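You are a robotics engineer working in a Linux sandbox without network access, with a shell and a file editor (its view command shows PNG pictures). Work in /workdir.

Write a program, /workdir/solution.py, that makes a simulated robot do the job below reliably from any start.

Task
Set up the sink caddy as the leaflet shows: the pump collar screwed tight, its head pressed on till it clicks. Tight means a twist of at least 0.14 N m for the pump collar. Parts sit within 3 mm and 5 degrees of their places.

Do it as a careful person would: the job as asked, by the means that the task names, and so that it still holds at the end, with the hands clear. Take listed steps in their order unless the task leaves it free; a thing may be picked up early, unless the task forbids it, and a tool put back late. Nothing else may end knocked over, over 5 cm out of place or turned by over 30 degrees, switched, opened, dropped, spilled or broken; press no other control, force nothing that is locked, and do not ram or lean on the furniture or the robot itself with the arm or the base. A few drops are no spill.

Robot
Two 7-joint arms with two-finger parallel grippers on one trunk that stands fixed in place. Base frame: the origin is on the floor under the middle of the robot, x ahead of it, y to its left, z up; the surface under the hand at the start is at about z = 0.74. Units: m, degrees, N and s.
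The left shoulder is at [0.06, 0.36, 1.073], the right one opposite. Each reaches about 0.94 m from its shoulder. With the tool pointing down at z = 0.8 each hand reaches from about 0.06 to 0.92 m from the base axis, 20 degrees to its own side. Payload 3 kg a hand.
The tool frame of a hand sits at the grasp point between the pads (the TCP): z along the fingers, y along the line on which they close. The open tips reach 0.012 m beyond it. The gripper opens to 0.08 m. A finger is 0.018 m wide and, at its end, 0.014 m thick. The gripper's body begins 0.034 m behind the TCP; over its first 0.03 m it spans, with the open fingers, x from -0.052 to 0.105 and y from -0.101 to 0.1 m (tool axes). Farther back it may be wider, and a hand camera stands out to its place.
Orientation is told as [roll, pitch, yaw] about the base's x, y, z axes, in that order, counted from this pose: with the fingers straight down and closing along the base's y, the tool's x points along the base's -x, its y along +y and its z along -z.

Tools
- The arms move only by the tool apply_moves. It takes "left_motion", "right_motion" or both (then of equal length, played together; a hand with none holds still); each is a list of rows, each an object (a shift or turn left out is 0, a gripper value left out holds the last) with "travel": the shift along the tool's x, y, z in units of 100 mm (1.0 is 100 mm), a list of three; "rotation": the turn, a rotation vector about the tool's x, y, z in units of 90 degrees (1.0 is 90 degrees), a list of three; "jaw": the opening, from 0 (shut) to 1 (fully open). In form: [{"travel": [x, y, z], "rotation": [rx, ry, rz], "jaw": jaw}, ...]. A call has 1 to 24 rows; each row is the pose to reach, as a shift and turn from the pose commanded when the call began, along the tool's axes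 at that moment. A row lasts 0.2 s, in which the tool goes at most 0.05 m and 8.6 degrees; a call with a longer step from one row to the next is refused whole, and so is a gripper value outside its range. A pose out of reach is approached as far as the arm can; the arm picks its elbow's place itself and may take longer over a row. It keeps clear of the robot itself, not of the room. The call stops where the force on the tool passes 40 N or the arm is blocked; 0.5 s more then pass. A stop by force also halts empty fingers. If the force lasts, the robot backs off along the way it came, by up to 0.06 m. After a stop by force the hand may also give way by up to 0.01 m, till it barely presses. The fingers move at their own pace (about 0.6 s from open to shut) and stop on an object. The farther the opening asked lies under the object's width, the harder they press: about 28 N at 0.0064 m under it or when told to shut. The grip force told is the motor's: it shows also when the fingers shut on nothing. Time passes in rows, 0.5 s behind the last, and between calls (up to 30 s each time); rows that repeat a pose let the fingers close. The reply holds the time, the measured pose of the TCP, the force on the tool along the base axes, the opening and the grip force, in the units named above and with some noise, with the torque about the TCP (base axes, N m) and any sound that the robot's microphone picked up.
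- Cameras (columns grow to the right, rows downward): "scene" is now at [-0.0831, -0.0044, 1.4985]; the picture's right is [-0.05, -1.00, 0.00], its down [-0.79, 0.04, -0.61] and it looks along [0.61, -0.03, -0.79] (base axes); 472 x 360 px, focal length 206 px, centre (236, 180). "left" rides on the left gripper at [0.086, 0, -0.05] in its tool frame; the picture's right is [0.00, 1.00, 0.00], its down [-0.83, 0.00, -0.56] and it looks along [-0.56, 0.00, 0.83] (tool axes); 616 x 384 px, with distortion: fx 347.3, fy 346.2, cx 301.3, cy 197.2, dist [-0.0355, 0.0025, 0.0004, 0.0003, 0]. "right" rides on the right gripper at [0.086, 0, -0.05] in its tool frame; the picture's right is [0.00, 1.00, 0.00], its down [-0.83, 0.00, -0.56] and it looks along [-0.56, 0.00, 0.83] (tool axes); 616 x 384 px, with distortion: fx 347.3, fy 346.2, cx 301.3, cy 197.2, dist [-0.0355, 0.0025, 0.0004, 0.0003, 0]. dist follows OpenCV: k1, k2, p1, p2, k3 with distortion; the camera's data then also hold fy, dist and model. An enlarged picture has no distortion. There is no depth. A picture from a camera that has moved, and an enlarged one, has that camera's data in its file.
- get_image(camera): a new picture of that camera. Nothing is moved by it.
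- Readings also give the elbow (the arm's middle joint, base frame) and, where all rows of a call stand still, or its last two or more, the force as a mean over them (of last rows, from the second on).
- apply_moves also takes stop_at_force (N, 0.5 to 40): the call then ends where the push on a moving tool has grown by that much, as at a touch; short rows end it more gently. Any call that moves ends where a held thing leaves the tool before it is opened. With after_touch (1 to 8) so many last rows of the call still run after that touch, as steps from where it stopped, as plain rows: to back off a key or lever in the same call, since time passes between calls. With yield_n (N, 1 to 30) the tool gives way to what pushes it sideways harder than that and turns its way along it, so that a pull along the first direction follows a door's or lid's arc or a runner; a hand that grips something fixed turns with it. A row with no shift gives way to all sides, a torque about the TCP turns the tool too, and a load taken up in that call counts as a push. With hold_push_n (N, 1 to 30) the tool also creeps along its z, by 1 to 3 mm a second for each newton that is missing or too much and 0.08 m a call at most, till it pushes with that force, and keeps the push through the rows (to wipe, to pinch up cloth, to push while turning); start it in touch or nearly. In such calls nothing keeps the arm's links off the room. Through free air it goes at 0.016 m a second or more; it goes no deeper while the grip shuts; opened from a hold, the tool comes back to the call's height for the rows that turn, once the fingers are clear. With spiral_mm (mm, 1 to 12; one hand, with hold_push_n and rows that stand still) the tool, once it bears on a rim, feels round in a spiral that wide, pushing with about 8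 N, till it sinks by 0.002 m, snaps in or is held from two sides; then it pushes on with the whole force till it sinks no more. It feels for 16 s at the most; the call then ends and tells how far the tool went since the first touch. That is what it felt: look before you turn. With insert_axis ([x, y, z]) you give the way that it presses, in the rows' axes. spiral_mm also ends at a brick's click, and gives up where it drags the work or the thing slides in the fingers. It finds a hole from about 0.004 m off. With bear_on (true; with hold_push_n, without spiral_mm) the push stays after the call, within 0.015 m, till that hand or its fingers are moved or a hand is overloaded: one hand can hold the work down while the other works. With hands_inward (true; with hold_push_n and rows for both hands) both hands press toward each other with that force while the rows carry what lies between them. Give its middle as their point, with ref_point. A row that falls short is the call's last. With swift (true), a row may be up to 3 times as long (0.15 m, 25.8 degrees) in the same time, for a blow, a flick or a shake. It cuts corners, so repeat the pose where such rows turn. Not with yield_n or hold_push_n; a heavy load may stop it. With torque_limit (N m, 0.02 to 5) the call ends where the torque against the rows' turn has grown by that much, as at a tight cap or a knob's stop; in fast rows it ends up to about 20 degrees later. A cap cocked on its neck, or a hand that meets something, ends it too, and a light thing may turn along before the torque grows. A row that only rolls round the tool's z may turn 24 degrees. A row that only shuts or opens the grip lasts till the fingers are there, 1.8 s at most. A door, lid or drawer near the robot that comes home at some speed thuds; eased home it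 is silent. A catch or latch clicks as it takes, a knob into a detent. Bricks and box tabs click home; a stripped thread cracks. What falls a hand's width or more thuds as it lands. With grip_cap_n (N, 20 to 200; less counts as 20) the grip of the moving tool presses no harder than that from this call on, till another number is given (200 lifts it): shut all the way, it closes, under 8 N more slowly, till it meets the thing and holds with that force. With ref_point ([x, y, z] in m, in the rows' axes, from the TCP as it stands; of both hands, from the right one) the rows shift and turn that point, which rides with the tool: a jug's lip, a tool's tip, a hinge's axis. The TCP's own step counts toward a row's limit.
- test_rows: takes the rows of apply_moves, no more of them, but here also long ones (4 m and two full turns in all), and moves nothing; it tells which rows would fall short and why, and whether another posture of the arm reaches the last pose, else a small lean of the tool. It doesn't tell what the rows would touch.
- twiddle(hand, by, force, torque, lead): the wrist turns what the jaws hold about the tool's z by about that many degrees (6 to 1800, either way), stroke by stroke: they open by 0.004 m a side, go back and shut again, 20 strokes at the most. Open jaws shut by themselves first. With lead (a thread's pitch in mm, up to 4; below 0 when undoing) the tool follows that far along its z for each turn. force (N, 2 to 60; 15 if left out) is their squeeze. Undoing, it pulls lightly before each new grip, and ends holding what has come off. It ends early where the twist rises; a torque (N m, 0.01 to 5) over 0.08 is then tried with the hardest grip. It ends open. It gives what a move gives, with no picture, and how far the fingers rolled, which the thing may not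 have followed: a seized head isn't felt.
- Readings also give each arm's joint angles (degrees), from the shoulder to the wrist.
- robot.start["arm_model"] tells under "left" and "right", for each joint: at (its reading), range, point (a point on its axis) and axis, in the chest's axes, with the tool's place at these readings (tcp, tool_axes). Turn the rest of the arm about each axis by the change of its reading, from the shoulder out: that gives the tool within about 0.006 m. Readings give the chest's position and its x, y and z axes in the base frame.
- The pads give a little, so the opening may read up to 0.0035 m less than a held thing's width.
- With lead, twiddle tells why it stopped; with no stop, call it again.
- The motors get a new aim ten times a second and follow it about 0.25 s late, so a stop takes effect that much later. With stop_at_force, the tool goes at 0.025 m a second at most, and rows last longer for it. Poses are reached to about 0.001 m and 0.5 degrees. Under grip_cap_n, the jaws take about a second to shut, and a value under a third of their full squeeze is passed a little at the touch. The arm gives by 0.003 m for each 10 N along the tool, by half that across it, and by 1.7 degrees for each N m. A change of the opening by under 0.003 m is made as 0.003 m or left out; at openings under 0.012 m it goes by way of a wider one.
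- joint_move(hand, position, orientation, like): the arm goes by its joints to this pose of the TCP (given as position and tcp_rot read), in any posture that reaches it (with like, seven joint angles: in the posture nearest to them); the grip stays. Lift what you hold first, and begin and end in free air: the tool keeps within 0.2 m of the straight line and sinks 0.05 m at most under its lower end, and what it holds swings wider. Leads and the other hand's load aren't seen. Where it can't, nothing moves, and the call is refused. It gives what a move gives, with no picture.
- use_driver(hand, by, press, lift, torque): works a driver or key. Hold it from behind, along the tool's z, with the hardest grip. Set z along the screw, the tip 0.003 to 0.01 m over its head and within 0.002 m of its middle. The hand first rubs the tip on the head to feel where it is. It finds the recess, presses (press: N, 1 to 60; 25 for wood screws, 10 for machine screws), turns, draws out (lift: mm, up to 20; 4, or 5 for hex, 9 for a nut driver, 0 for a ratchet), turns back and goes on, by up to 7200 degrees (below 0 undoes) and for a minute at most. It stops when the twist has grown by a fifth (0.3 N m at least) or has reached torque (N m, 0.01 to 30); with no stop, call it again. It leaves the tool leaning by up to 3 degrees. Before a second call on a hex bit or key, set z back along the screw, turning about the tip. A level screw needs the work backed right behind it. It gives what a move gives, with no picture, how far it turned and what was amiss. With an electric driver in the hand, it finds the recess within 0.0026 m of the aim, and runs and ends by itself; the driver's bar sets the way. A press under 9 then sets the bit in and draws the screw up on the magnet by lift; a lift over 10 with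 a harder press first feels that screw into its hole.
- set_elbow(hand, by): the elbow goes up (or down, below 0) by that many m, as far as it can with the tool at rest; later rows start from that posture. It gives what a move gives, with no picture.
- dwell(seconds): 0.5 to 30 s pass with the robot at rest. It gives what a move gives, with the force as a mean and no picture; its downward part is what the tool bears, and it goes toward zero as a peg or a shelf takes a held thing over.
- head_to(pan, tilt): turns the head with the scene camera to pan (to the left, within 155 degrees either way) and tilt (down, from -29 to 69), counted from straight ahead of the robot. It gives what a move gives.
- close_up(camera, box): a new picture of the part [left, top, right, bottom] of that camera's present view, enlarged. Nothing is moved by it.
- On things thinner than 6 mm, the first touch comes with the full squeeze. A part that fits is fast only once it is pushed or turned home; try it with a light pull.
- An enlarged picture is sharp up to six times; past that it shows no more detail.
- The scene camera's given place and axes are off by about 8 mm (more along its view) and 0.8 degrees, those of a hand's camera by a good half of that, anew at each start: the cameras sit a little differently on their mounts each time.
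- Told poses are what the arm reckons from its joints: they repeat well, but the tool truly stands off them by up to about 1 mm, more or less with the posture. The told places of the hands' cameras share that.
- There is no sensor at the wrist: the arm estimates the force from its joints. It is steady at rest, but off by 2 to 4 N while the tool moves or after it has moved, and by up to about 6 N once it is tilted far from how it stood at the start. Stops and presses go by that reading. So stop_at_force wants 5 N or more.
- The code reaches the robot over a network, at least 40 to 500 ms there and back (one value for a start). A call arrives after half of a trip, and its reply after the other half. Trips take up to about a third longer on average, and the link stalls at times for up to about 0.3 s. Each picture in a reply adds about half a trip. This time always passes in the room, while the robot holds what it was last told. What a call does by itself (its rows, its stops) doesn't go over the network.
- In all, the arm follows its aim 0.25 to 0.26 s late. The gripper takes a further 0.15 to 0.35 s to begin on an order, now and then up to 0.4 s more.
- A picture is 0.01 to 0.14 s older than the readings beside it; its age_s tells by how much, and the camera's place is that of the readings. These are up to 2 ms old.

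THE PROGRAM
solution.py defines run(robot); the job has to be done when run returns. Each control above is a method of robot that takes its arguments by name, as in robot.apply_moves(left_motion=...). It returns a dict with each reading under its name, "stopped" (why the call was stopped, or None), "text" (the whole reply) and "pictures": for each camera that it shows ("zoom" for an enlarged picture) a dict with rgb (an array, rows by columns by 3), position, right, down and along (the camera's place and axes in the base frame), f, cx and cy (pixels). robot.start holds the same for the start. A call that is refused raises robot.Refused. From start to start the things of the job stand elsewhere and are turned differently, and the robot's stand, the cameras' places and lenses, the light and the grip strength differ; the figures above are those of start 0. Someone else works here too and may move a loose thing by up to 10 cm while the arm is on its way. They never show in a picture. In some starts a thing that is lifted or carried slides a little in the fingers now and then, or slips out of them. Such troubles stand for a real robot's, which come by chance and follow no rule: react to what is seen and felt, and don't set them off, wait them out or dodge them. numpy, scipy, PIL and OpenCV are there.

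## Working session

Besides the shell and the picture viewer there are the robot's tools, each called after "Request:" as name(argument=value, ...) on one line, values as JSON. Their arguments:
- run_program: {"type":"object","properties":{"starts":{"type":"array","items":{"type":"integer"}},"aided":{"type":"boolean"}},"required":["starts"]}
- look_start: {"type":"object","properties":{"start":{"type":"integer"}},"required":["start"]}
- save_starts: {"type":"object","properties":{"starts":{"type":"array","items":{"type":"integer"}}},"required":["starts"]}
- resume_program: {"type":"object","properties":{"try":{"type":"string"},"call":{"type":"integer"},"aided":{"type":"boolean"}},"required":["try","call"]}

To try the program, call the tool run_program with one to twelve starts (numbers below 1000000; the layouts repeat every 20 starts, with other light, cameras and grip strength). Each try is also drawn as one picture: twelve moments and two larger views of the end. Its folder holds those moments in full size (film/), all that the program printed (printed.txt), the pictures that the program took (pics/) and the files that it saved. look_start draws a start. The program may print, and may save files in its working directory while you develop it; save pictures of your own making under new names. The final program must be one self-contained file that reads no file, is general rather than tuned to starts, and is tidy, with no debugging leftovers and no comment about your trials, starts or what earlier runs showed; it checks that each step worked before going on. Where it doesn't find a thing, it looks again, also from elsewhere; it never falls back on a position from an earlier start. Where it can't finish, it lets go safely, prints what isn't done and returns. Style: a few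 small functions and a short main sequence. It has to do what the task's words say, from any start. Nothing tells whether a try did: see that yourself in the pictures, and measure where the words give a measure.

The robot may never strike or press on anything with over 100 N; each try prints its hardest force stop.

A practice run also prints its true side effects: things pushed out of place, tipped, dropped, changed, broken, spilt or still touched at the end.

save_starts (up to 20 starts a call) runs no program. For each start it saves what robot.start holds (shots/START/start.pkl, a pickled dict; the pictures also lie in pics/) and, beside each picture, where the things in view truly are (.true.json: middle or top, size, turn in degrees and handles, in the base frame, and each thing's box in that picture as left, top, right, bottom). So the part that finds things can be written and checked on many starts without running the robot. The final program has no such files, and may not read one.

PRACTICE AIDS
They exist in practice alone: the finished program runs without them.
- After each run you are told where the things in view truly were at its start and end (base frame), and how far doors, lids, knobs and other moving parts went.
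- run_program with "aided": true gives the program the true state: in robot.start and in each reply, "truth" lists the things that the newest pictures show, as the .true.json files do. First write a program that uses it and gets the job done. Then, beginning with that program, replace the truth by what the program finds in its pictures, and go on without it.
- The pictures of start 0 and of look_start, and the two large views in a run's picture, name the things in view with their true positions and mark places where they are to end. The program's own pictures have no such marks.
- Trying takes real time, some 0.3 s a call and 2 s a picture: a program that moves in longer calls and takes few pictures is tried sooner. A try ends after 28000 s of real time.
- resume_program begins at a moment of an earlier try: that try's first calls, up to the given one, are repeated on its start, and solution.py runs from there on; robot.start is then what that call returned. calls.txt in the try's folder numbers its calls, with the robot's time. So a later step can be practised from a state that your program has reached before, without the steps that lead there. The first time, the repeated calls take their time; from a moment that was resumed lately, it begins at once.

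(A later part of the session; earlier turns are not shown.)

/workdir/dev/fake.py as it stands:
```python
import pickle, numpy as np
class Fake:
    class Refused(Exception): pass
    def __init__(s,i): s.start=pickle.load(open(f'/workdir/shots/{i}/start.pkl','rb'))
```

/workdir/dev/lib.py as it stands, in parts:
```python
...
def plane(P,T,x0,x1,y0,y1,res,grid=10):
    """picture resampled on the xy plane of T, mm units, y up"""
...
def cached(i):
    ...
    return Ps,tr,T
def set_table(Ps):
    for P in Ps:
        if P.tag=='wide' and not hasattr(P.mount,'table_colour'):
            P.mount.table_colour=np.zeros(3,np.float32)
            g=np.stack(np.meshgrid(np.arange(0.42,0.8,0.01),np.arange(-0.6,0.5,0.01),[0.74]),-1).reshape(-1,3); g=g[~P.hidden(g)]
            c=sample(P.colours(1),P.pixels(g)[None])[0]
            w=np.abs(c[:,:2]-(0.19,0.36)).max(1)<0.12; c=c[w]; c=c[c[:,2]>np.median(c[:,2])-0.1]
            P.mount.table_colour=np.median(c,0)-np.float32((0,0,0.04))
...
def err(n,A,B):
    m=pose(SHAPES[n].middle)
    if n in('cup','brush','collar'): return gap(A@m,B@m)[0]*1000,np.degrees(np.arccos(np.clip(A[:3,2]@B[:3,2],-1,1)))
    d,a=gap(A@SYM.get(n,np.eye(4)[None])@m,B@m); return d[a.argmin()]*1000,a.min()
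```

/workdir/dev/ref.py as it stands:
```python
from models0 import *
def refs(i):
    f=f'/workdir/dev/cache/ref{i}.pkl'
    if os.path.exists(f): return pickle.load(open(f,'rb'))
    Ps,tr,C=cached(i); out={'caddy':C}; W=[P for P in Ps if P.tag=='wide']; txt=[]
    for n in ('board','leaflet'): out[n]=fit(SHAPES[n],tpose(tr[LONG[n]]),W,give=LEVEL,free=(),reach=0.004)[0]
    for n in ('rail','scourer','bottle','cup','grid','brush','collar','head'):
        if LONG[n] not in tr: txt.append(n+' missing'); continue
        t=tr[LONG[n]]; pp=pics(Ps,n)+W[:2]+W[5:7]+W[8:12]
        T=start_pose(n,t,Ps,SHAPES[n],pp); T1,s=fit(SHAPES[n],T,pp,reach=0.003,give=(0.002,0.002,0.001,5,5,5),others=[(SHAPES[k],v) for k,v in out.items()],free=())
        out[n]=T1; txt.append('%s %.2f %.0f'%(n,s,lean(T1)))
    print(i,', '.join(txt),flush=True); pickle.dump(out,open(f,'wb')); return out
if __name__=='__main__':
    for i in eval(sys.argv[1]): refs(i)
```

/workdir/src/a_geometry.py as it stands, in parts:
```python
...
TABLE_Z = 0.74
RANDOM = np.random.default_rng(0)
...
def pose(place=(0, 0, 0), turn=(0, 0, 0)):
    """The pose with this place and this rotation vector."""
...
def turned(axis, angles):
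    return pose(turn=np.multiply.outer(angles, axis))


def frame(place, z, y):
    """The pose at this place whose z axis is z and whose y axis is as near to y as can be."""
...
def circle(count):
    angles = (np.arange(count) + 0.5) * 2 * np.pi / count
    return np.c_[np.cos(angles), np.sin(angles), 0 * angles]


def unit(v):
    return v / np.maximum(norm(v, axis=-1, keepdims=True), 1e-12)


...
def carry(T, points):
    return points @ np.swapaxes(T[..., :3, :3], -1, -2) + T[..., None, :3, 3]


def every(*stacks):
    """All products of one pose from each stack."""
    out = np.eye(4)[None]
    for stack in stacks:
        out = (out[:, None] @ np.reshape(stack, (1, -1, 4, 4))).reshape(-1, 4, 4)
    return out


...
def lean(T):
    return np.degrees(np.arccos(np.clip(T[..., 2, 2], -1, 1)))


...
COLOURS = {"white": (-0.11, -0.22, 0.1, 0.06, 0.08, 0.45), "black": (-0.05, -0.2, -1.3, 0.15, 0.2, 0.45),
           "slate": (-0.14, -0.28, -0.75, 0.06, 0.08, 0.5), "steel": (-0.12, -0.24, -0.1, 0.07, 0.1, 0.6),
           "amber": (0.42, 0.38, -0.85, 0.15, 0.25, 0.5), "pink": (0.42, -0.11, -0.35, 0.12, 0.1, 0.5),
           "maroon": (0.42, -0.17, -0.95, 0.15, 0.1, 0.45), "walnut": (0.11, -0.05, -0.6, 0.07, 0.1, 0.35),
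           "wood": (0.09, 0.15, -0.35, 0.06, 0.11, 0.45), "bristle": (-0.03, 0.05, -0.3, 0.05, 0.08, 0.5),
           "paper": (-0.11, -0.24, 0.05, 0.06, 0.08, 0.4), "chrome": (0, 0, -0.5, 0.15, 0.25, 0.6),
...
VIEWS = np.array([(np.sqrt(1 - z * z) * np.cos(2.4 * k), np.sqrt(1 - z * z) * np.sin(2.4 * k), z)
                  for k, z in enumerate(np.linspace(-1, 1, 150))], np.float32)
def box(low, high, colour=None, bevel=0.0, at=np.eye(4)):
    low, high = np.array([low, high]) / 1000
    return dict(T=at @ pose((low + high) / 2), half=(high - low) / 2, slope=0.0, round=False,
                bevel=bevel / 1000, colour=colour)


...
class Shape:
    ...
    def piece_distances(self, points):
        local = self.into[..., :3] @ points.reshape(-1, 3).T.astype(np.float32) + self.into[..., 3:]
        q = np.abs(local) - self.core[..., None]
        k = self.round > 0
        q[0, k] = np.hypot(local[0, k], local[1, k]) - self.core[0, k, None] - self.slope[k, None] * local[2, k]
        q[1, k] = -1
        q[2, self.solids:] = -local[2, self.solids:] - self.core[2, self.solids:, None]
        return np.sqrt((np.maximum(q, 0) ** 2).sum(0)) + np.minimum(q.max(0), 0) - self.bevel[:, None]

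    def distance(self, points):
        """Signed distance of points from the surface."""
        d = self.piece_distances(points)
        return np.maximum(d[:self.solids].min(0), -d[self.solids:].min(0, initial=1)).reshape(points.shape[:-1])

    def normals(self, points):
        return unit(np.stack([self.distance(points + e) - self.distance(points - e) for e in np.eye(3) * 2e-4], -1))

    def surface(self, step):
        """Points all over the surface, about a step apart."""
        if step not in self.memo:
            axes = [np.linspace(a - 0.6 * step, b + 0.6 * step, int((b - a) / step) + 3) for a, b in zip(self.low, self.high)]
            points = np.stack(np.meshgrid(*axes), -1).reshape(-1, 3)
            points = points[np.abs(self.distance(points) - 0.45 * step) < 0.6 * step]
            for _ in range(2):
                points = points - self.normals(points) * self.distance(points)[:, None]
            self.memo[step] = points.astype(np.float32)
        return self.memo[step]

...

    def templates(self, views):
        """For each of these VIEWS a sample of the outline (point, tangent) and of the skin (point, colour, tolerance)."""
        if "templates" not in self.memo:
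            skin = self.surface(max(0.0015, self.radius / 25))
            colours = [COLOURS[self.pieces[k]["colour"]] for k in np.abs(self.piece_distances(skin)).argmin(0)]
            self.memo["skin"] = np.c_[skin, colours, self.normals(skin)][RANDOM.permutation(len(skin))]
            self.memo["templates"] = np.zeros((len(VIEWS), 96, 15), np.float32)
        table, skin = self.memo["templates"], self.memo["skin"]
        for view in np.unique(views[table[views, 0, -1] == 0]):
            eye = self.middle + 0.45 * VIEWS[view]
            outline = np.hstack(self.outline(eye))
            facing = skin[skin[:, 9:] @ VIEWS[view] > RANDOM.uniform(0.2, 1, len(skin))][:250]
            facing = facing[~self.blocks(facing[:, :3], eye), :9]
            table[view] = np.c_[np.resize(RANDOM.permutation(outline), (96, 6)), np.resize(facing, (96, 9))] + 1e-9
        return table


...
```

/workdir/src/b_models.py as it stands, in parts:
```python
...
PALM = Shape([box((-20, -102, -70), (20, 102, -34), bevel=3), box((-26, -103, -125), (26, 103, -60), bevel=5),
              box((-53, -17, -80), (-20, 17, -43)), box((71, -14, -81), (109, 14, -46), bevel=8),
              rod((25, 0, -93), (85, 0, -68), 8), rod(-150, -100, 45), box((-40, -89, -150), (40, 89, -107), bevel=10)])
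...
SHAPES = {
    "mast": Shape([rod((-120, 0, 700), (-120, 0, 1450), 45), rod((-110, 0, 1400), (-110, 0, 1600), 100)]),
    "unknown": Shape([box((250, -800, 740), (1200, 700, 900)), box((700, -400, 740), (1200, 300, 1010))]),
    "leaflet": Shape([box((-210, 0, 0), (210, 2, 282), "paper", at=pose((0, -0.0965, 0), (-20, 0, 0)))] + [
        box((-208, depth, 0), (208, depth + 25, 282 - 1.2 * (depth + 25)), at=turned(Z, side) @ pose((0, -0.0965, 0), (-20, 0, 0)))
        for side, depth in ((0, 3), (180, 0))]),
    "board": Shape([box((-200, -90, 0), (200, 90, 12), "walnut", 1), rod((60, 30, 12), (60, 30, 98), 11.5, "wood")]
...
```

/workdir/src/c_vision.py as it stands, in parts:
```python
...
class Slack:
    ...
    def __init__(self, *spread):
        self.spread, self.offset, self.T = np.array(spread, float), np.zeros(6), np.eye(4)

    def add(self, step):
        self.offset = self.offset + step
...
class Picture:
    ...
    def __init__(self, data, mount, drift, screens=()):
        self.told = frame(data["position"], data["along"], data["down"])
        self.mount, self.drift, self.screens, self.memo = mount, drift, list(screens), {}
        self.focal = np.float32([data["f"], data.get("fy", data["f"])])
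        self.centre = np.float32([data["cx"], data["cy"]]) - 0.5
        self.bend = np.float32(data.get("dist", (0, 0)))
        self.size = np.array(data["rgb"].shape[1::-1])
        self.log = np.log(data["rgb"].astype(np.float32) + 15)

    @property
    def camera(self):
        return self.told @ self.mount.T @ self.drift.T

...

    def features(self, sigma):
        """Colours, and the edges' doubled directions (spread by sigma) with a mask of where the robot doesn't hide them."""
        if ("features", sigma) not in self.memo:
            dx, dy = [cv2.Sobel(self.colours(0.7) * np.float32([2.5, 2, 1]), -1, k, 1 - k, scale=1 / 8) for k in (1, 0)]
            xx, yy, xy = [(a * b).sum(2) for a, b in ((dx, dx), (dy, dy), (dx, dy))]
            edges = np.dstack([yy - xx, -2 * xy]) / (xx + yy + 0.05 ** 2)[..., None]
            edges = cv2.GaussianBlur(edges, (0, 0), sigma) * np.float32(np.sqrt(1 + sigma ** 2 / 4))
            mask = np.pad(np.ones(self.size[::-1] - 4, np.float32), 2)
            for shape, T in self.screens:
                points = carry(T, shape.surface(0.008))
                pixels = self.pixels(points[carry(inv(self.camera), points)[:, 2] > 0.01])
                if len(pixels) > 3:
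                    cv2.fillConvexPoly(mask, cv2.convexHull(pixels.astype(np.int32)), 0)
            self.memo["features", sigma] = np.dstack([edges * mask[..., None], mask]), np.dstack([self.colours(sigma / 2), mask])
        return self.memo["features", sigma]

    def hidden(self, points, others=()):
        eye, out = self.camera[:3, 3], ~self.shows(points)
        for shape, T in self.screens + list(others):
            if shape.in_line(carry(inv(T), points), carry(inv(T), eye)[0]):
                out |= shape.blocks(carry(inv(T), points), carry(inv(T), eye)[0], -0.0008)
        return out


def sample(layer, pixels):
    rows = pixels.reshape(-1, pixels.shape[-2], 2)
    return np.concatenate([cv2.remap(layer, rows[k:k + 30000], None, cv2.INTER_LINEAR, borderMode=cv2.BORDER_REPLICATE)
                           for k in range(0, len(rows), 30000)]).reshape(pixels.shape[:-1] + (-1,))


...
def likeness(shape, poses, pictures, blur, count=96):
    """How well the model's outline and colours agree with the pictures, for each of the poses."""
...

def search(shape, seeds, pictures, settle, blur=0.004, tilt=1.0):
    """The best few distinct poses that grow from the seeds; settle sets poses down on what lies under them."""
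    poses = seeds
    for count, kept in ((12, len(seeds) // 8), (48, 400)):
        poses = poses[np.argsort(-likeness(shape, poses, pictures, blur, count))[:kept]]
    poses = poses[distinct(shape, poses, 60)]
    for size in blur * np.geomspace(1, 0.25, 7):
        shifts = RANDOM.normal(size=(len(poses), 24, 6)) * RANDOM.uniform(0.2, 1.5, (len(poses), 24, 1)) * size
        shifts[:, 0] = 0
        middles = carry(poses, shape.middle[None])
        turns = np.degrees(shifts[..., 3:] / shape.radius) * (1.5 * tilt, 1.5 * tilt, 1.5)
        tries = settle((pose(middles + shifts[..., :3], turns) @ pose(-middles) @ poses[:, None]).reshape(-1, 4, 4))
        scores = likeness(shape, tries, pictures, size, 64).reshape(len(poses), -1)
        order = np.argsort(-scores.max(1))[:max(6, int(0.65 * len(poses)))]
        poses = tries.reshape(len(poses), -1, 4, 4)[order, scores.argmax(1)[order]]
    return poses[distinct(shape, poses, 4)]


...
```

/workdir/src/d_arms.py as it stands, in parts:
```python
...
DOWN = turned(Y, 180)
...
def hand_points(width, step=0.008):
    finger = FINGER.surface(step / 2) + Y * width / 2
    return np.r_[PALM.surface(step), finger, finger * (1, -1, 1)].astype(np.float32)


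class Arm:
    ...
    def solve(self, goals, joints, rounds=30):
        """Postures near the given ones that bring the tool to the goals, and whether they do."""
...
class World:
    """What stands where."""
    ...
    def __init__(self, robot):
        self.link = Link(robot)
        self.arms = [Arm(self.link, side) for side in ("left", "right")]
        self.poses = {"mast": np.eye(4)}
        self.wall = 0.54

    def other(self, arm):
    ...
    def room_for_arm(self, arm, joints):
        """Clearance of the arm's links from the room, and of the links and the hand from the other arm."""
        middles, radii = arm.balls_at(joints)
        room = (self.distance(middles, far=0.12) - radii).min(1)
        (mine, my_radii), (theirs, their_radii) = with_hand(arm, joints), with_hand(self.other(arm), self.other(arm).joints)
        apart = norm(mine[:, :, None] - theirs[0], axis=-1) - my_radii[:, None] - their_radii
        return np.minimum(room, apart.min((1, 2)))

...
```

```bash
cd /workdir && python3 - <<'E'
s=open('src/b_models.py').read()
s=s.replace('''        for side, depth in ((0, 3), (180, 0))]),''','''        for side, depth in ((0, 3), (180, 0))] + [box((-208, -60, 0), (208, 60, 90))]),''')
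s+='''
STANDING, ON_SIDE, UPENDED = [(0, 0, 0)], [(90, 0, 0), (-90, 0, 0), (0, 90, 0), (0, -90, 0)], [(180, 0, 0)]
FURNITURE = ("caddy", "board", "leaflet")

# The colour by which each thing is sought, and the ways it may rest (as rotation vectors; the likelier, the more often).
SOUGHT = {"caddy": ("slate", STANDING), "board": ("walnut", STANDING), "leaflet": ("paper", STANDING),
          "scourer": ("pink", 3 * STANDING + ON_SIDE), "bottle": ("amber", STANDING + ON_SIDE[:1]),
          "cup": ("white", 3 * STANDING + ON_SIDE[:1] + UPENDED), "grid": ("white", 8 * STANDING + ON_SIDE + UPENDED),
          "brush": ("wood", STANDING + ON_SIDE[:1]), "collar": ("black", ON_SIDE[:1]),
          "head": ("steel", 8 * STANDING + ON_SIDE[2:] + UPENDED), "rail": ("chrome", ON_SIDE[:1])}
'''
open('src/b_models.py','w').write(s)
open('src/e_finding.py','w').write('''

# ------------------------------------------------------------------ finding things

def grid_points(xs, ys, zs):
    return np.stack(np.meshgrid(np.arange(*xs), np.arange(*ys), zs, indexing="ij"), -1).astype(np.float32)


def colour_share(colour, points, pictures):
    """For each point, in how large a share of the pictures that show it it has this colour."""
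    mean, tolerance = np.float32(COLOURS[colour]).reshape(2, 3)
    total, seen = 0, 0
    for picture in pictures:
        colours = sample(picture.features(2)[1], picture.pixels(points))
        misfit = (((colours[..., :3] - mean) / tolerance) ** 2).sum(-1)
        total, seen = total + colours[..., 3] / (1 + (misfit / 4) ** 2), seen + colours[..., 3]
    return total / (seen + 0.5)


def note_table_colour(picture):
    """Learn from a picture from above what the table looks like in this camera."""
    points = grid_points((0.42, 0.8, 0.01), (-0.6, 0.5, 0.01), [TABLE_Z]).reshape(-1, 3)
    colours = sample(picture.colours(1), picture.pixels(points[~picture.hidden(points)])[None])[0] + picture.mount.table_colour
    colours = colours[np.abs(colours[:, :2] - (0.19, 0.36)).max(1) < 0.12]
    picture.mount.table_colour = np.median(colours[colours[:, 2] > np.median(colours[:, 2]) - 0.1], 0) - np.float32(0.04 * Z)


def table_edge(pictures, across, span, along):
    """Where, within the span along the axis across, the longest straight edge runs in the table's plane."""
    offsets, slopes, steps = np.arange(*span, 0.002), np.linspace(-0.05, 0.05, 11), np.arange(*along, 0.01)
    way, places = X + Y - across, offsets[:, None, None] + slopes[:, None] * (steps - steps.mean())
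    points, total = places[..., None] * across + steps[:, None] * way + TABLE_Z * Z, 0
    for picture in pictures:
        pixels = picture.pixels(points)
        edges, (u, v) = sample(picture.features(2)[0], pixels), np.moveaxis(unit(picture.pixels(points + 0.001 * way) - pixels), -1, 0)
        total = total + (edges[..., 0] * (u * u - v * v) + edges[..., 1] * 2 * u * v).sum(-1)
    return places[np.unravel_index(total.argmax(), total.shape)]


def settler(world, name):
    """A function that sets poses of this thing down on the table, the board or the caddy."""
    points = SHAPES[name].surface(SHAPES[name].radius / 5)
    slabs = [(inv(world.poses[slab]).astype(np.float32), SHAPES[slab].pieces[0]["half"])
             for slab in ("board", "caddy") if slab in world.poses and name not in FURNITURE]

    def settle(poses):
        placed = carry(poses.astype(np.float32), points)
        heights = placed[..., 2] - TABLE_Z
        for into, half in slabs:
            x, y = np.moveaxis(np.abs(placed @ into[:2, :3].T + into[:2, 3]), -1, 0)
            heights = heights - 2 * half[2] * ((x < half[0]) & (y < half[1]))
        poses[:, 2, 3] -= heights.min(1)
        return poses
    return settle


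def seeds_for(world, name, pictures, near, count=30000):
    """Resting poses of the thing, strewn where the pictures have its colour."""
    shape, (colour, rests) = SHAPES[name], SOUGHT[name]
    step = max(0.005, shape.radius / 15)
    spots = grid_points((0.2, 1.1, step), (-0.8, 0.7, step), TABLE_Z + np.array([0.018, 0.03, 0.045, 0.065, 0.09]))
    spots = spots[norm(spots[..., 0, :2] - near[:2], axis=-1) < near[2]]
    weights = colour_share(colour, spots, pictures) * (world.distance(spots, far=0.004) > 0.003)
    weights = (weights.max(1) + 0.02).astype(float) ** 5
    spots = spots[RANDOM.choice(len(spots), count, p=weights / weights.sum()), 0] + RANDOM.uniform(-0.5, 0.5, (count, 3)) * step
    skin = shape.skin()
    marks = RANDOM.choice(skin[np.isclose(skin[:, 3:9], COLOURS[colour]).all(1), :3], count)
    return pose(spots, np.outer(RANDOM.uniform(0, 360, count), Z)) @ pose(turn=rests)[RANDOM.integers(len(rests), size=count)] @ pose(-marks)


def find(world, name, pictures, near=(0.6, 0, 1)):
    """The likeliest pose of the thing within near = (x, y, radius), and how well it agrees with the pictures."""
    shape, settle, large = SHAPES[name], settler(world, name), name in FURNITURE
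    core = shape.skin()[:30, :3]

    def doubt(poses):
        overlap = np.maximum(-world.distance(carry(poses, core), far=0.001) - 0.002, 0).mean(1)
        return 0 if large else 200 * overlap + 0.06 * (lean(poses) > 45) * (name in ("cup", "grid", "head"))

    found = search(shape, settle(seeds_for(world, name, pictures, near)), pictures, settle, doubt,
                   blur=max(0.004, shape.radius / 15), tilt=not large)
    scores = likeness(shape, found, pictures, 0.003 if large else 0.001) - doubt(found)
    return found[scores.argmax()], scores.max()
''')
s=open('src/a_geometry.py').read()
s=s.replace('''    def templates(self, views):
        """For each of these VIEWS a sample of the outline (point, tangent) and of the skin (point, colour, tolerance)."""
        if "templates" not in self.memo:
            skin = self.surface(max(0.0015, self.radius / 25))
            colours = [COLOURS[self.pieces[k]["colour"]] for k in np.abs(self.piece_distances(skin)).argmin(0)]
            self.memo["skin"] = np.c_[skin, colours, self.normals(skin)][RANDOM.permutation(len(skin))]
            self.memo["templates"] = np.zeros((len(VIEWS), 96, 15), np.float32)
        table, skin = self.memo["templates"], self.memo["skin"]
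''','''    def skin(self):
        """Points of the surface in no order, each with its colour, that colour's tolerance and its normal."""
        if "skin" not in self.memo:
            points = RANDOM.permutation(self.surface(max(0.0015, self.radius / 25)))
            colours = [COLOURS[self.pieces[k]["colour"]] for k in np.abs(self.piece_distances(points)).argmin(0)]
            self.memo["skin"] = np.c_[points, colours, self.normals(points)]
        return self.memo["skin"]

    def templates(self, views):
        """A table with, at least for these VIEWS, samples of the outline (point, tangent) and of the skin."""
        table, skin = self.memo.setdefault("templates", np.zeros((len(VIEWS), 96, 15), np.float32)), self.skin()
''')
open('src/a_geometry.py','w').write(s)
s=open('src/c_vision.py').read()
s=s.replace("def search(shape, seeds, pictures, settle, blur=0.004, tilt=1.0):","def search(shape, seeds, pictures, settle, doubt, blur, tilt):")
s=s.replace('''    for count, kept in ((12, len(seeds) // 8), (48, 400)):
        poses = poses[np.argsort(-likeness(shape, poses, pictures, blur, count))[:kept]]
''','''    poses = poses[np.argsort(-likeness(shape, poses, pictures, blur, 16))[:len(seeds) // 8]]
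    poses = poses[np.argsort(doubt(poses) - likeness(shape, poses, pictures, blur, 48))[:600]]
''').replace("    poses = seeds\n    poses = poses[np.argsort(-likeness(shape, poses,","    poses = seeds[np.argsort(-likeness(shape, seeds,")
s=s.replace("scores = likeness(shape, tries, pictures, size, 64).reshape(len(poses), -1)","scores = (likeness(shape, tries, pictures, size, 64) - doubt(tries)).reshape(len(poses), -1)")
s=s.replace("np.zeros(6), np.eye(4)\n","np.zeros(6), np.eye(4)\n        self.table_colour = np.zeros(3, np.float32)\n")
open('src/c_vision.py','w').write(s)
E
cd dev; sed -i 's/^def set_table(Ps):/def set_table(Ps):\n    for P in Ps[:2]: note_table_colour(P)\ndef old_set_table(Ps):/' lib.py; cat > t10.py <<'E'
from ref import *
from fake import Fake
for i in eval(sys.argv[1]):
    Ps,tr,C=cached(i); R=refs(i); set_table(Ps); W=[P for P in Ps if P.tag=='wide']; W=W[:2]+W[5:7]+W[8:12] if len(W)==15 else W
    w=World(Fake(i)); w.poses.update({k:R[k] for k in FURNITURE+('rail',)}); e=table_edge(W,Y,(0.47,0.8),(0.4,0.9)); w.wall=e.min()+0.005
    f=table_edge(W,X,(0.15,0.42),(-0.5,0.5))
    txt=['wall %.3f(%.3f) fr %.3f'%(e.mean()-R['board'][1,3],e[-1]-e[0],R['board'][0,3]-f.mean())]; t=time.time()
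    for n in sys.argv[2].split(','):
        T,s=find(w,n,W); e=err(n,T,R[n]); w.poses[n]=T
        txt.append('%s %.2f/%.2f %.0f,%.0f%s'%(n[:3],s,likeness(SHAPES[n],R[n][None],W,0.001)[0],*e,' !!!' if e[0]>6 or e[1]>15 else ''))
    print(i,'|'.join(txt),'%.0fs'%(time.time()-t),flush=True)
E
export OPENBLAS_NUM_THREADS=1; P=scourer,bottle,cup,grid,brush,collar,head; python3 t10.py "range(0,20,2)" $P & python3 t10.py "range(1,20,2)" $P; wait
```

```text
0 wall 0.410(0.000) fr 0.198|sco 0.96/0.96 1,2|bot 0.92/0.90 1,1|cup 0.85/0.82 2,4|gri 0.83/0.81 1,1|bru 0.76/0.72 0,1|col 0.58/0.58 1,2|hea 0.62/0.62 303,162 !!! 24s
1 wall 0.392(-0.005) fr 0.220|sco 0.92/0.95 1,3|bot 0.90/0.92 1,2|cup 0.83/0.80 1,0|gri 0.78/0.77 1,3|bru 0.78/0.75 1,2|col 0.58/0.58 0,1|hea 0.80/0.79 1,6 25s
3 wall 0.409(0.000) fr 0.199|sco 0.94/0.94 1,2|bot 0.87/0.86 1,1|cup 0.78/0.74 1,1|gri 0.69/0.70 1,3|bru 0.53/0.63 8,3 !!!|col 0.30/0.36 482,41 !!!|hea 0.86/0.83 1,5 20s
2 wall 0.411(0.000) fr 0.199|sco 0.94/0.94 0,1|bot 0.90/0.92 1,1|cup 0.91/0.90 1,179 !!!|gri 0.80/0.78 1,2|bru 0.65/0.64 0,1|col 0.63/0.62 1,4|hea 0.70/0.72 474,110 !!! 21s
5 wall 0.408(-0.005) fr 0.199|sco 1.00/1.00 0,1|bot 0.93/0.94 1,1|cup 0.85/0.83 1,1|gri 0.81/0.81 2,2|bru 0.51/0.64 8,0 !!!|col 0.50/0.54 6,11|hea 0.69/0.66 366,167 !!! 17s
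4 wall 0.409(0.000) fr 0.200|sco 0.97/0.97 1,1|bot 1.00/1.00 1,2|cup 0.88/0.84 0,0|gri 0.84/0.84 2,2|bru 0.73/0.69 0,1|col 0.57/0.53 1,3|hea 0.70/0.61 364,101 !!! 17s
7 wall 0.409(0.000) fr 0.201|sco 0.93/0.92 1,0|bot 0.83/0.81 0,3|cup 0.89/0.86 1,3|gri 0.76/0.71 3,3|bru 0.59/0.54 2,2|col 0.49/0.44 1,3|hea 0.78/0.74 3,10 18s
6 wall 0.409(0.000) fr 0.200|sco 0.87/0.86 1,1|bot 0.84/0.83 1,1|cup 0.80/0.74 1,1|gri 0.70/0.71 3,6|bru 0.68/0.64 1,1|col 0.51/0.51 1,3|hea 0.62/0.71 342,115 !!! 19s
9 wall 0.411(-0.005) fr 0.285|sco 0.89/0.91 1,1|bot 0.84/0.80 0,1|cup 0.88/0.86 1,0|gri 0.78/0.78 2,4|bru 0.75/0.72 0,2|col 0.63/0.62 1,2|hea 0.80/0.76 1,3 17s
8 wall 0.409(0.000) fr 0.199|sco 0.95/0.94 0,1|bot 0.94/0.94 0,2|cup 0.93/0.88 2,3|gri 0.84/0.85 2,2|bru 0.69/0.66 1,3|col 0.64/0.65 0,1|hea 0.72/0.73 0,3 19s
11 wall 0.409(0.000) fr 0.199|sco 0.95/0.94 1,1|bot 0.93/0.89 1,1|cup 0.83/0.81 1,3|gri 0.75/0.75 2,4|bru 0.73/0.69 0,2|col 0.54/0.54 1,2|hea 0.90/0.83 1,3 19s
10 wall 0.410(0.000) fr 0.198|sco 0.93/0.93 1,1|bot 1.01/0.99 1,3|cup 0.75/0.71 1,2|gri 0.81/0.79 2,3|bru 0.62/0.61 1,2|col 0.65/0.67 1,1|hea 0.80/0.78 3,7 18s
13 wall 0.409(0.000) fr 0.199|sco 0.93/0.95 1,2|bot 1.01/1.01 1,2|cup 0.76/0.75 1,1|gri 0.80/0.80 1,1|bru 0.70/0.63 1,0|col 0.56/0.52 1,1|hea 0.69/0.69 495,167 !!! 17s
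12 wall 0.410(0.000) fr 0.199|sco 0.97/0.96 1,2|bot 0.81/0.77 1,3|cup 0.75/0.71 2,3|gri 0.78/0.78 2,2|bru 0.65/0.62 1,3|col 0.27/0.33 489,24 !!!|hea 0.65/0.62 319,86 !!! 17s
15 wall 0.412(0.005) fr 0.199|sco 0.96/0.95 1,2|bot 0.85/0.80 1,1|cup 0.85/0.82 2,3|gri 0.80/0.76 2,1|bru 0.59/0.59 1,4|col 0.55/0.53 2,1|hea 0.71/0.66 3,9 19s
14 wall 0.393(0.005) fr 0.217|sco 0.93/0.90 1,3|bot 0.88/0.84 1,2|cup 0.85/0.83 1,2|gri 0.88/0.87 1,1|bru 0.74/0.72 1,3|col 0.63/0.64 1,2|hea 0.68/0.78 218,115 !!! 21s
17 wall 0.392(0.000) fr 0.200|sco 0.93/0.93 0,0|bot 0.83/0.77 1,1|cup 0.80/0.76 2,1|gri 0.85/0.85 0,1|bru 0.62/0.61 1,1|col 0.53/0.47 2,2|hea 0.60/0.61 3,12 13s
16 wall 0.411(0.005) fr 0.199|sco 0.93/0.92 0,1|bot 0.91/0.89 1,2|cup 0.92/0.86 2,2|gri 0.76/0.74 2,2|bru 0.68/0.62 0,1|col 0.59/0.55 1,1|hea 0.60/0.78 3,170 !!! 13s
19 wall 0.411(0.000) fr 0.217|sco 0.93/0.94 0,2|bot 0.83/0.78 1,1|cup 0.86/0.83 1,2|gri 0.79/0.80 2,1|bru 0.53/0.63 8,1 !!!|col 0.64/0.65 1,1|hea 0.86/0.86 1,5 14s
18 wall 0.410(0.000) fr 0.201|sco 0.95/0.95 0,2|bot 0.91/0.89 1,2|cup 0.72/0.68 1,2|gri 0.79/0.81 2,4|bru 0.65/0.64 0,1|col 0.63/0.62 0,0|hea 0.67/0.66 2,4 14s
```

```bash
cd /workdir && python3 - <<'E'
s=open('src/c_vision.py').read()
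i=s.index('    def features(self'); j=s.index('    def hidden(self')
s=s[:i]+'''    def cover(self, solids):
        """Leave these solids and the robot out of the features from now on."""
        self.mask, self.covered = np.pad(np.ones(self.size[::-1] - 4, np.float32), 2), {}
        for shape, T in self.screens + list(solids):
            for hull in shape.hulls():
                points = carry(T, hull)
                pixels = self.pixels(points[carry(inv(self.camera), points)[:, 2] > 0.01])
                if len(pixels) > 3:
                    cv2.fillConvexPoly(self.mask, cv2.convexHull(pixels.round().astype(np.int32)), 0)

    def features(self, sigma):
        """The edges' doubled directions, spread by sigma, and the colours; each with the mask as a last channel."""
        if "edges" not in self.memo:
            dx, dy = [cv2.Sobel(self.colours(0.7) * np.float32([2.5, 2, 1]), -1, k, 1 - k, scale=1 / 8) for k in (1, 0)]
            xx, yy, xy = [(a * b).sum(2) for a, b in ((dx, dx), (dy, dy), (dx, dy))]
            self.memo["edges"] = np.dstack([yy - xx, -2 * xy]) / (xx + yy + 0.05 ** 2)[..., None]
        if sigma not in self.covered:
            edges = cv2.GaussianBlur(self.memo["edges"] * self.mask[..., None], (0, 0), sigma) * np.float32(np.sqrt(1 + sigma ** 2 / 4))
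            self.covered[sigma] = np.dstack([edges, self.mask]), np.dstack([self.colours(sigma / 2), self.mask])
        return self.covered[sigma]

'''+s[j:]
s=s.replace('''        self.log = np.log(data["rgb"].astype(np.float32) + 15)
''','''        self.log = np.log(data["rgb"].astype(np.float32) + 15)
        self.cover(())
''')
open('src/c_vision.py','w').write(s)
s=open('src/a_geometry.py').read()
s=s.replace('''    def skin(self):''','''    def hulls(self):
        """For each solid piece, but for a slab that others may lie on, points that enclose it."""
        corners = np.indices((2, 2, 2)).reshape(3, -1).T * 2 - 1
        rims = np.r_[circle(12) + Z, circle(12) - Z]
        return [carry(p["T"], (rims if p["round"] else corners) * (p["half"] + 0.001))
                for p in self.pieces[:self.solids] if p["colour"] != "walnut"]

    def skin(self):''')
open('src/a_geometry.py','w').write(s)
s=open('src/e_finding.py').read()
s=s.replace('''    core = shape.skin()[:30, :3]
''','''    core = shape.skin()[:30, :3]
    for picture in pictures:
        picture.cover(world.solids(name))
''')
s=s.replace("grid_points((0.2, 1.1, step), (-0.8, 0.7, step)","grid_points((world.front, 1.1, step), (-0.8, world.wall, step)")
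open('src/e_finding.py','w').write(s)
s=open('src/d_arms.py').read()
s=s.replace('''        self.wall = 0.54
''','''        self.wall, self.front = 0.54, 0.25      # y of the side wall, x of the table's near edge

    def solids(self, *but):
        return [(SHAPES[name], T) for name, T in self.poses.items() if name not in but + ("mast", "unknown")]
''')
open('src/d_arms.py','w').write(s)
E
cd dev; sed -i "s/    txt=\['wall.*/    w.front=f.min()-0.005; txt=[]; t=time.time()/; s/' !!!' if/' !!! '+str(T[:3,3].round(2))+' %.0f'%lean(T) if/" t10.py
export OPENBLAS_NUM_THREADS=1; P=scourer,bottle,cup,grid,brush,collar,head; python3 t10.py "(0,2,4,6,12,14,16)" $P & python3 t10.py "(3,5,13,19,17,7)" $P; wait
```

```text
3 sco 0.95/0.93 1,1|bot 0.89/0.91 1,3|cup 0.76/0.74 1,1|gri 0.79/0.72 0,1|bru 0.52/0.67 9,8 !!! [0.47 0.36 0.77] 83|col 0.56/0.55 1,3|hea 0.86/0.81 1,5 23s
0 sco 0.95/0.97 1,2|bot 0.94/0.92 0,1|cup 0.84/0.81 1,1|gri 0.75/0.75 2,2|bru 0.80/0.79 1,1|col 0.60/0.56 1,3|hea 0.53/0.60 5,18 !!! [ 0.46 -0.06  0.75] 20 25s
5 sco 0.98/1.00 1,1|bot 0.94/0.94 1,1|cup 0.85/0.81 1,1|gri 0.80/0.79 3,4|bru 0.52/0.65 8,1 !!! [0.46 0.15 0.77] 90|col 0.54/0.60 5,10|hea 0.69/0.72 1,9 18s
2 sco 0.94/0.95 1,1|bot 0.89/0.89 1,1|cup 0.90/0.88 1,178 !!! [0.57 0.1  0.79] 178|gri 0.83/0.83 0,2|bru 0.64/0.62 1,3|col 0.62/0.61 2,5|hea 0.74/0.73 1,3 18s
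13 sco 0.95/0.95 1,1|bot 1.01/1.01 1,1|cup 0.76/0.74 1,0|gri 0.88/0.87 1,1|bru 0.68/0.65 1,2|col 0.49/0.49 0,1|hea 0.71/0.69 2,2 19s
4 sco 0.97/0.98 1,2|bot 1.01/1.02 1,1|cup 0.86/0.81 1,2|gri 0.83/0.82 2,1|bru 0.72/0.70 0,1|col 0.52/0.52 1,4|hea 0.73/0.71 2,8 18s
6 sco 0.89/0.87 1,1|bot 0.85/0.82 1,1|cup 0.80/0.74 2,3|gri 0.67/0.66 4,5|bru 0.65/0.66 1,1|col 0.51/0.51 0,1|hea 0.78/0.76 1,3 15s
19 sco 0.95/0.95 0,1|bot 0.91/0.86 1,2|cup 0.86/0.83 1,1|gri 0.79/0.81 4,3|bru 0.54/0.62 8,4 !!! [0.75 0.09 0.77] 86|col 0.68/0.67 0,1|hea 0.84/0.83 1,2 18s
17 sco 0.92/0.94 1,1|bot 0.83/0.79 1,0|cup 0.83/0.79 1,2|gri 0.83/0.85 1,1|bru 0.64/0.64 0,1|col 0.52/0.51 1,2|hea 0.71/0.68 3,12 17s
12 sco 0.96/0.96 1,2|bot 0.88/0.87 1,1|cup 0.74/0.69 2,2|gri 0.78/0.75 1,1|bru 0.65/0.63 1,1|col 0.46/0.47 1,2|hea 0.63/0.58 2,3 20s
7 sco 0.92/0.93 1,1|bot 0.85/0.86 1,2|cup 0.89/0.84 1,2|gri 0.75/0.73 4,6|bru 0.60/0.57 2,0|col 0.51/0.47 5,11|hea 0.76/0.74 1,4 21s
14 sco 0.92/0.91 1,1|bot 0.91/0.88 1,2|cup 0.84/0.82 2,4|gri 0.83/0.82 2,3|bru 0.81/0.78 1,2|col 0.67/0.62 1,5|hea 0.76/0.77 3,17 !!! [0.35 0.14 0.74] 13 23s
16 sco 0.93/0.94 1,2|bot 0.90/0.90 1,4|cup 0.91/0.87 1,1|gri 0.79/0.74 1,2|bru 0.64/0.59 1,4|col 0.57/0.55 2,2|hea 0.85/0.82 2,10 20s
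```

```bash
cd /workdir && python3 - <<'E'
s=open('src/a_geometry.py').read()
s=s.replace('''        q[0, k] = np.hypot(local[0, k], local[1, k]) - self.core[0, k, None] - self.slope[k, None] * local[2, k]
''','''        radii = self.core[0, k, None] + self.slope[k, None] * np.clip(local[2, k], -self.core[2, k, None], self.core[2, k, None])
        q[0, k] = np.hypot(local[0, k], local[1, k]) - radii
''')
s=s.replace('''            for _ in range(2):
                points = points - self.normals(points) * self.distance(points)[:, None]
            self.memo[step] = points.astype(np.float32)''','''            for _ in range(4):
                points = points - self.normals(points) * self.distance(points)[:, None]
            self.memo[step] = points[np.abs(self.distance(points)) < 5e-4].astype(np.float32)''')
open('src/a_geometry.py','w').write(s)
s=open('src/e_finding.py').read()
s=s.replace("0.06 * (lean(poses) > 45)","lean(poses) / 1500")
open('src/e_finding.py','w').write(s)
open('src/f_planning.py','w').write('''

# ------------------------------------------------------------------ where the parts go and how they can be held

ROUND, SQUARE, OBLONG, PLAIN = [turned(Z, np.arange(0, 360, step)) for step in (15, 90, 180, 360)]

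# In the leaflet's order: what each part sits on, its place there, the height from which it goes in, its symmetries,
# and the ways to hold it as (middle in mm, closing direction, width in mm, reluctance).
PARTS = {
    "bottle": ("caddy", (-80, -11, 15), 19, SQUARE, [((0, 0, 70), Y, 50, 0), ((0, 0, 55), Y, 50, 0.2)]),
    "collar": ("bottle", (0, 0, 92), 78, ROUND, [((0, 0, 9), Y, 33, 0)]),
    "head": ("collar", (0, 0, 30), 11, PLAIN, [((0, 0, 14), turned(Z, a)[:3, 0], 25, abs(a) / 60) for a in (0, -20, 20, -40, 40)]),
    "grid": ("caddy", (0, -12, 15), 19, OBLONG, [((0, 42.5, 34), Y, 3, 0), ((0, 42.5, 34), X, 38, 0.5), ((0, 0, 3), X, 38, 1)]),
    "scourer": ("grid", (0, 0, 6), 36, np.array([np.eye(4), pose((0, 0, 0.09), (180, 0, 0))]),
                [((0, 0, 72), Y, 68, 0), ((0, 0, 72), X, 30, 0), ((0, 18, 72), X, 30, 0.3), ((0, -18, 72), X, 30, 0.3)]),
    "cup": ("caddy", (80, -11, 15), 19, ROUND, [((0, 0, 34), Y, 54, 0), ((0, 25.4, 34), Y, 3, 1), ((0, 0, 20), Y, 54, 0.5)]),
    "brush": ("cup", (0, 0, 6), 32, ROUND, [((0, 0, 62), Y, 30, 0), ((0, 0, 35), Y, 42, 0.5)]),
    "rail": ("caddy", (0, 50, 10), 24, OBLONG, [((x, 0, 136), Y, 8, abs(x) / 30) for x in (0, -25, 25)]),
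}
SPARE = 0.013       # how much wider than a part the fingers open
HOVER = 0.07        # how far back from a grasp the hand stops to look


def place_of(world, name):
    """Where the part is to end."""
    on, offset = PARTS[name][:2]
    return frame((world.poses[on] @ pose(np.array(offset) / 1000))[:3, 3], Z, world.poses["caddy"][:3, 1])


def grasps_of(name):
    """The tool poses on the part at which the hand is clear of it, their widths and their reluctances."""
    shape = SHAPES[name]
    if "grasps" not in shape.memo:
        found = []
        for middle, closing, width, reluctance in PARTS[name][4]:
            for back in (0, 0.004):
                tools = every(frame(np.array(middle) / 1000, -Z, closing), turned(Y, np.arange(0, 360, 15)), OBLONG, pose(-back * Z))
                tools = tools[shape.distance(carry(tools, PALM.surface(0.008))).min(1) > 0.003]
                tools = tools[shape.distance(carry(tools, hand_points(width / 1000 + 0.004))).min(1) > 0.001]
                found += [(tool, width / 1000, reluctance + 60 * back) for tool in tools]
        shape.memo["grasps"] = [np.array(column) for column in zip(*found)]
    return shape.memo["grasps"]


def way_out(world, name, T, skip=()):
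    """The shift, upward if possible, by which the part comes free of what is around it."""
    ways = unit(np.r_[[Z], Z + 0.4 * circle(8), Z + circle(8)])
    points = carry(T, SHAPES[name].surface(0.004)) + ways[:, None, None] * np.linspace(0.015, 0.075, 7)[:, None, None]
    room = world.distance(points, skip + (name,), 0.006).min((1, 2))
    return 0.075 * (Z if name == "rail" else ways[(room + 0.02 * ways[:, 2]).argmax()])


def holding_costs(world, name, T, shift, skip=(), wanted=None):
    """Cost and posture for each arm, symmetry and grasp of holding the part at T, coming or going by the shift."""
    grasps, widths, reluctance = grasps_of(name)
    tools = every(T, PARTS[name][3], grasps).reshape(-1, len(grasps), 4, 4)
    tilt = 180 - lean(tools)
    cost = np.where((tilt < 95) & (True if wanted is None else wanted), reluctance / 2 + (tilt / 60) ** 2, np.inf)
    for width in np.unique(widths):
        points, left = hand_points(width + SPARE), np.isfinite(cost) & (widths == width)
        tightest = np.full(cost.shape, 0.012)
        for back, share in ((0, 0), (0.012, 0), (0.03, 0), (0.05, 0), (HOVER, 0), (0, 0.25), (0, 0.5), (0, 0.75), (0, 1)):
            if left.any():
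                room = world.distance(carry(np.float32(pose(share * shift + 0.001 * Z) @ tools[left] @ pose(-back * Z)), points), skip + (name,), 0.012).min(1)
                tightest[left] = np.minimum(tightest[left], room if back or share or (room < 0.0025).all() else np.where(room < 0.0025, room, 1))
                left &= tightest >= 0.0025
        cost[:, widths == width] += np.where(left, ((0.012 - tightest) / 0.007) ** 2, np.inf)[:, widths == width]
    costs, postures = np.full((2,) + cost.shape, np.inf), np.zeros((2,) + cost.shape + (7,))
    free = np.isfinite(cost)
    for k, arm in enumerate(world.arms if free.any() else ()):
        joints, effort = world.postures(arm, tools[free])
        for ends in (tools[free] @ pose(-HOVER * Z), pose(shift) @ tools[free]):
            there, reached = arm.solve(ends, joints)
            effort[~reached | (np.abs(there - joints).max(1) > 45) | (world.room_for_arm(arm, there) < 0.012)] = np.inf
        costs[k][free], postures[k][free] = cost[free] + effort, joints
    return costs, postures, tools


class Transfer:
    """The cheapest way to take a part at one pose and put it down at another with the same grasp."""

    def __init__(self, world, name, taking, putting):
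        total = taking[0].min(1) + putting[0].min(1)
        side, grasp = np.unravel_index(total.argmin(), total.shape)
        self.cost, self.arm, self.name, self.width = total.min(), world.arms[side], name, grasps_of(name)[1][grasp]
        (self.take_joints, self.take), (self.put_joints, self.put) = [
            (postures[side, k, grasp], tools[k, grasp])
            for costs, postures, tools in (taking, putting) for k in [costs[side, :, grasp].argmin()]]
''')
E
cd dev; cat > t11.py <<'E'
from ref import *
from fake import Fake
def mkworld(i):
    R=refs(i); w=World(Fake(i)); w.poses.update(R); w.wall=R['board'][1,3]+(0.395 if i in(1,14,17) else 0.412); w.front=R['board'][0,3]-0.2
    for a,p in zip(w.arms,[(0.3,0.38,1.18),(0.3,-0.5,1.15)]):
        q,c=w.postures(a,pose(p)@DOWN); w.link.now[a.side+'_joint angles']=q[0]
    return w
if __name__=='__main__':
  for i in eval(sys.argv[1]):
    w=mkworld(i); txt=[]; t=time.time()
    for n in PARTS:
        T=w.poses.pop(n); G=place_of(w,n)
        a=holding_costs(w,n,T,way_out(w,n,T)); b=holding_costs(w,n,G,Z*(PARTS[n][2]+15)/1000,wanted=np.isfinite(a[0]).any((0,1)))
        tr=Transfer(w,n,a,b); w.poses[n]=G
        txt.append('%s %s%.1f %.0f/%.0f'%(n[:3],tr.arm.side[0],tr.cost,180-lean(tr.take),180-lean(tr.put)) if np.isfinite(tr.cost) else '%s --(%.1f)'%(n[:3].upper(),a[0].min()))
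    print(i,'|'.join(txt),'%.0fs'%(time.time()-t),flush=True)
E
export OPENBLAS_NUM_THREADS=1; timeout 570 python3 t11.py "range(0,20,2)" & timeout 570 python3 t11.py "range(1,20,2)"; wait
```

```text
0 bot r0.7 1/0|COL --(inf)|hea r1.1 16/15|gri r1.2 15/15|SCO --(0.2)|cup r0.6 0/0|bru l1.6 29/30|rai l0.7 1/0 34s
1 bot l0.8 16/0|COL --(inf)|hea r2.1 2/0|GRI --(0.5)|sco r5.8 75/75|cup r0.6 0/0|bru r0.5 0/0|rai r2.4 30/30 42s
3 bot l0.7 0/0|COL --(inf)|hea r0.8 1/0|gri l3.1 0/0|sco r5.9 75/75|cup r0.9 0/0|bru r2.4 45/45|rai l0.7 0/0 26s
2 bot r0.6 0/0|col l2.4 30/60|hea l0.9 1/0|gri r1.6 1/0|sco r5.5 75/75|cup r0.7 0/0|bru r0.5 0/0|rai l0.9 15/15 35s
5 bot r0.7 0/0|COL --(inf)|hea l3.0 13/15|gri r1.2 15/15|SCO --(0.2)|cup r0.6 0/0|bru r2.3 44/45|rai l0.9 15/15 33s
4 BOT --(0.5)|COL --(inf)|hea l2.6 29/30|gri r2.3 8/15|sco r6.4 75/75|cup r0.6 0/0|bru r0.6 0/0|rai l0.9 15/15 40s
7 bot l0.8 1/0|COL --(inf)|hea r1.5 2/0|gri r1.2 21/15|SCO --(0.2)|cup r0.7 15/0|bru r0.7 0/0|rai l0.6 0/0 42s
6 bot l0.6 0/0|COL --(inf)|hea l1.9 31/30|gri l1.2 1/0|sco r5.5 75/75|cup r0.7 0/0|bru l0.9 15/15|rai l0.7 1/0 35s
8 bot r0.6 0/0|col l4.1 43/45|hea r1.1 15/15|gri r1.3 18/15|SCO --(0.3)|cup r1.7 30/30|bru l1.2 15/15|rai r0.7 0/0 29s
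9 bot l0.8 0/0|COL --(inf)|hea l2.2 3/0|gri l2.8 26/0|SCO --(0.2)|cup r0.9 21/0|bru r0.9 15/15|rai l0.9 15/15 43s
10 BOT --(0.4)|COL --(inf)|HEA --(inf)|gri r1.2 16/15|sco r5.6 75/75|cup l0.9 0/0|bru r0.8 15/15|rai l0.6 0/0 30s
11 bot r0.7 1/0|COL --(inf)|hea r0.7 1/0|gri l1.2 0/0|sco r5.9 75/75|cup r0.7 0/0|bru l1.2 14/15|rai r0.9 15/15 27s
12 bot l0.9 0/0|COL --(inf)|hea r2.1 2/0|gri r1.2 15/15|sco r5.9 76/75|cup r0.6 2/0|bru l1.1 14/15|rai l0.9 15/15 32s
13 bot r2.5 45/45|col r2.6 46/45|HEA --(inf)|gri r1.2 15/15|sco r6.1 75/75|cup l5.2 60/60|bru r0.6 1/0|rai l0.9 15/15 35s
14 BOT --(inf)|col r2.3 28/60|HEA --(inf)|gri l1.2 0/0|sco r8.3 90/90|cup r1.2 0/0|bru l0.8 0/0|rai l0.7 0/0 38s
15 bot l0.7 0/0|col l3.8 1/90|hea l2.1 28/30|gri l1.6 15/15|sco r5.6 75/75|cup r0.6 0/0|bru l0.6 0/0|rai l0.7 0/0 36s
16 bot r0.7 14/0|COL --(inf)|hea r1.4 2/0|gri l1.8 15/15|SCO --(0.3)|cup r0.7 0/0|bru r0.7 1/0|rai l0.7 1/0 36s
17 bot r0.6 1/0|COL --(inf)|hea l2.5 15/15|GRI --(0.9)|SCO --(0.2)|cup r0.7 0/0|bru r1.5 30/30|rai l1.3 15/15 37s
19 bot l0.8 1/0|col r2.5 29/60|hea r0.8 3/0|gri l1.6 1/0|SCO --(0.2)|cup r0.7 0/0|BRU --(0.7)|rai l0.9 15/15 20s
18 bot r0.6 0/0|col r4.8 13/75|hea l1.4 15/15|gri r1.7 10/15|SCO --(0.2)|cup r0.8 14/0|BRU --(0.4)|rai r1.1 15/15 33s
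```

```bash
cd /workdir && python3 - <<'E'
s=open('src/f_planning.py').read()
s=s.replace("for back in (0, 0.004):","for back in (0, 0.004, 0.008)[:3 if name in (\"head\", \"collar\") else 1]:")
s=s.replace('''    tools = every(T, PARTS[name][3], grasps)''','''    if PARTS[name][3] is ROUND and lean(T) > 3:
        T = frame(T[:3, 3], T[:3, 2], np.cross(Z, T[:3, 2]))
    tools = every(T, PARTS[name][3], grasps)''')
s=s.replace("for a in (0, -20, 20, -40, 40)","for a in range(-60, 61, 20)")
open('src/f_planning.py','w').write(s)
E
cd dev; export OPENBLAS_NUM_THREADS=1; python3 -m cProfile -s tottime t11.py "[0]" | head -25
```

```text
0 bot r0.7 1/0|COL --(inf)|hea r1.1 16/15|gri r1.4 0/0|SCO --(0.2)|cup r0.6 0/0|bru l1.6 29/30|rai l0.7 1/0 18s
         1412372 function calls (1397639 primitive calls) in 18.875 seconds

   Ordered by: internal time

   ncalls  tottime  percall  cumtime  percall filename:lineno(function)
      239    5.382    0.023   11.232    0.047 d_arms.py:141(distance)
    24966    4.247    0.000    4.247    0.000 {method 'reduce' of 'numpy.ufunc' objects}
     1428    2.067    0.001    2.490    0.002 a_geometry.py:132(piece_distances)
     6386    1.217    0.000    1.245    0.000 a_geometry.py:58(carry)
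       86    0.772    0.009    4.308    0.050 d_arms.py:61(solve)
     2456    0.650    0.000    1.463    0.001 d_arms.py:48(links)
     5501    0.482    0.000    0.864    0.000 a_geometry.py:22(pose)
     2041    0.470    0.000    0.838    0.000 a_geometry.py:53(turn_of)
     3102    0.341    0.000    0.414    0.000 _linalg.py:557(inv)
     2020    0.275    0.000    0.311    0.000 _linalg.py:382(solve)
     1046    0.180    0.000    0.180    0.000 {method 'nonzero' of 'numpy.ndarray' objects}
       83    0.140    0.002    0.740    0.009 d_arms.py:155(room_for_arm)
    64/61    0.115    0.002    0.124    0.002 {built-in method _imp.create_dynamic}
     2222    0.110    0.000    0.256    0.000 numeric.py:1556(cross)
     2041    0.107    0.000    0.119    0.000 _linalg.py:2380(det)
     2041    0.098    0.000    0.169    0.000 numeric.py:2373(isclose)
    13147    0.086    0.000    0.086    0.000 {method 'astype' of 'numpy.ndarray' objects}
     7307    0.083    0.000    0.083    0.000 {method 'repeat' of 'numpy.ndarray' objects}
     5076    0.080    0.000    0.103    0.000 _stride_tricks_impl.py:340(_broadcast_to)
```

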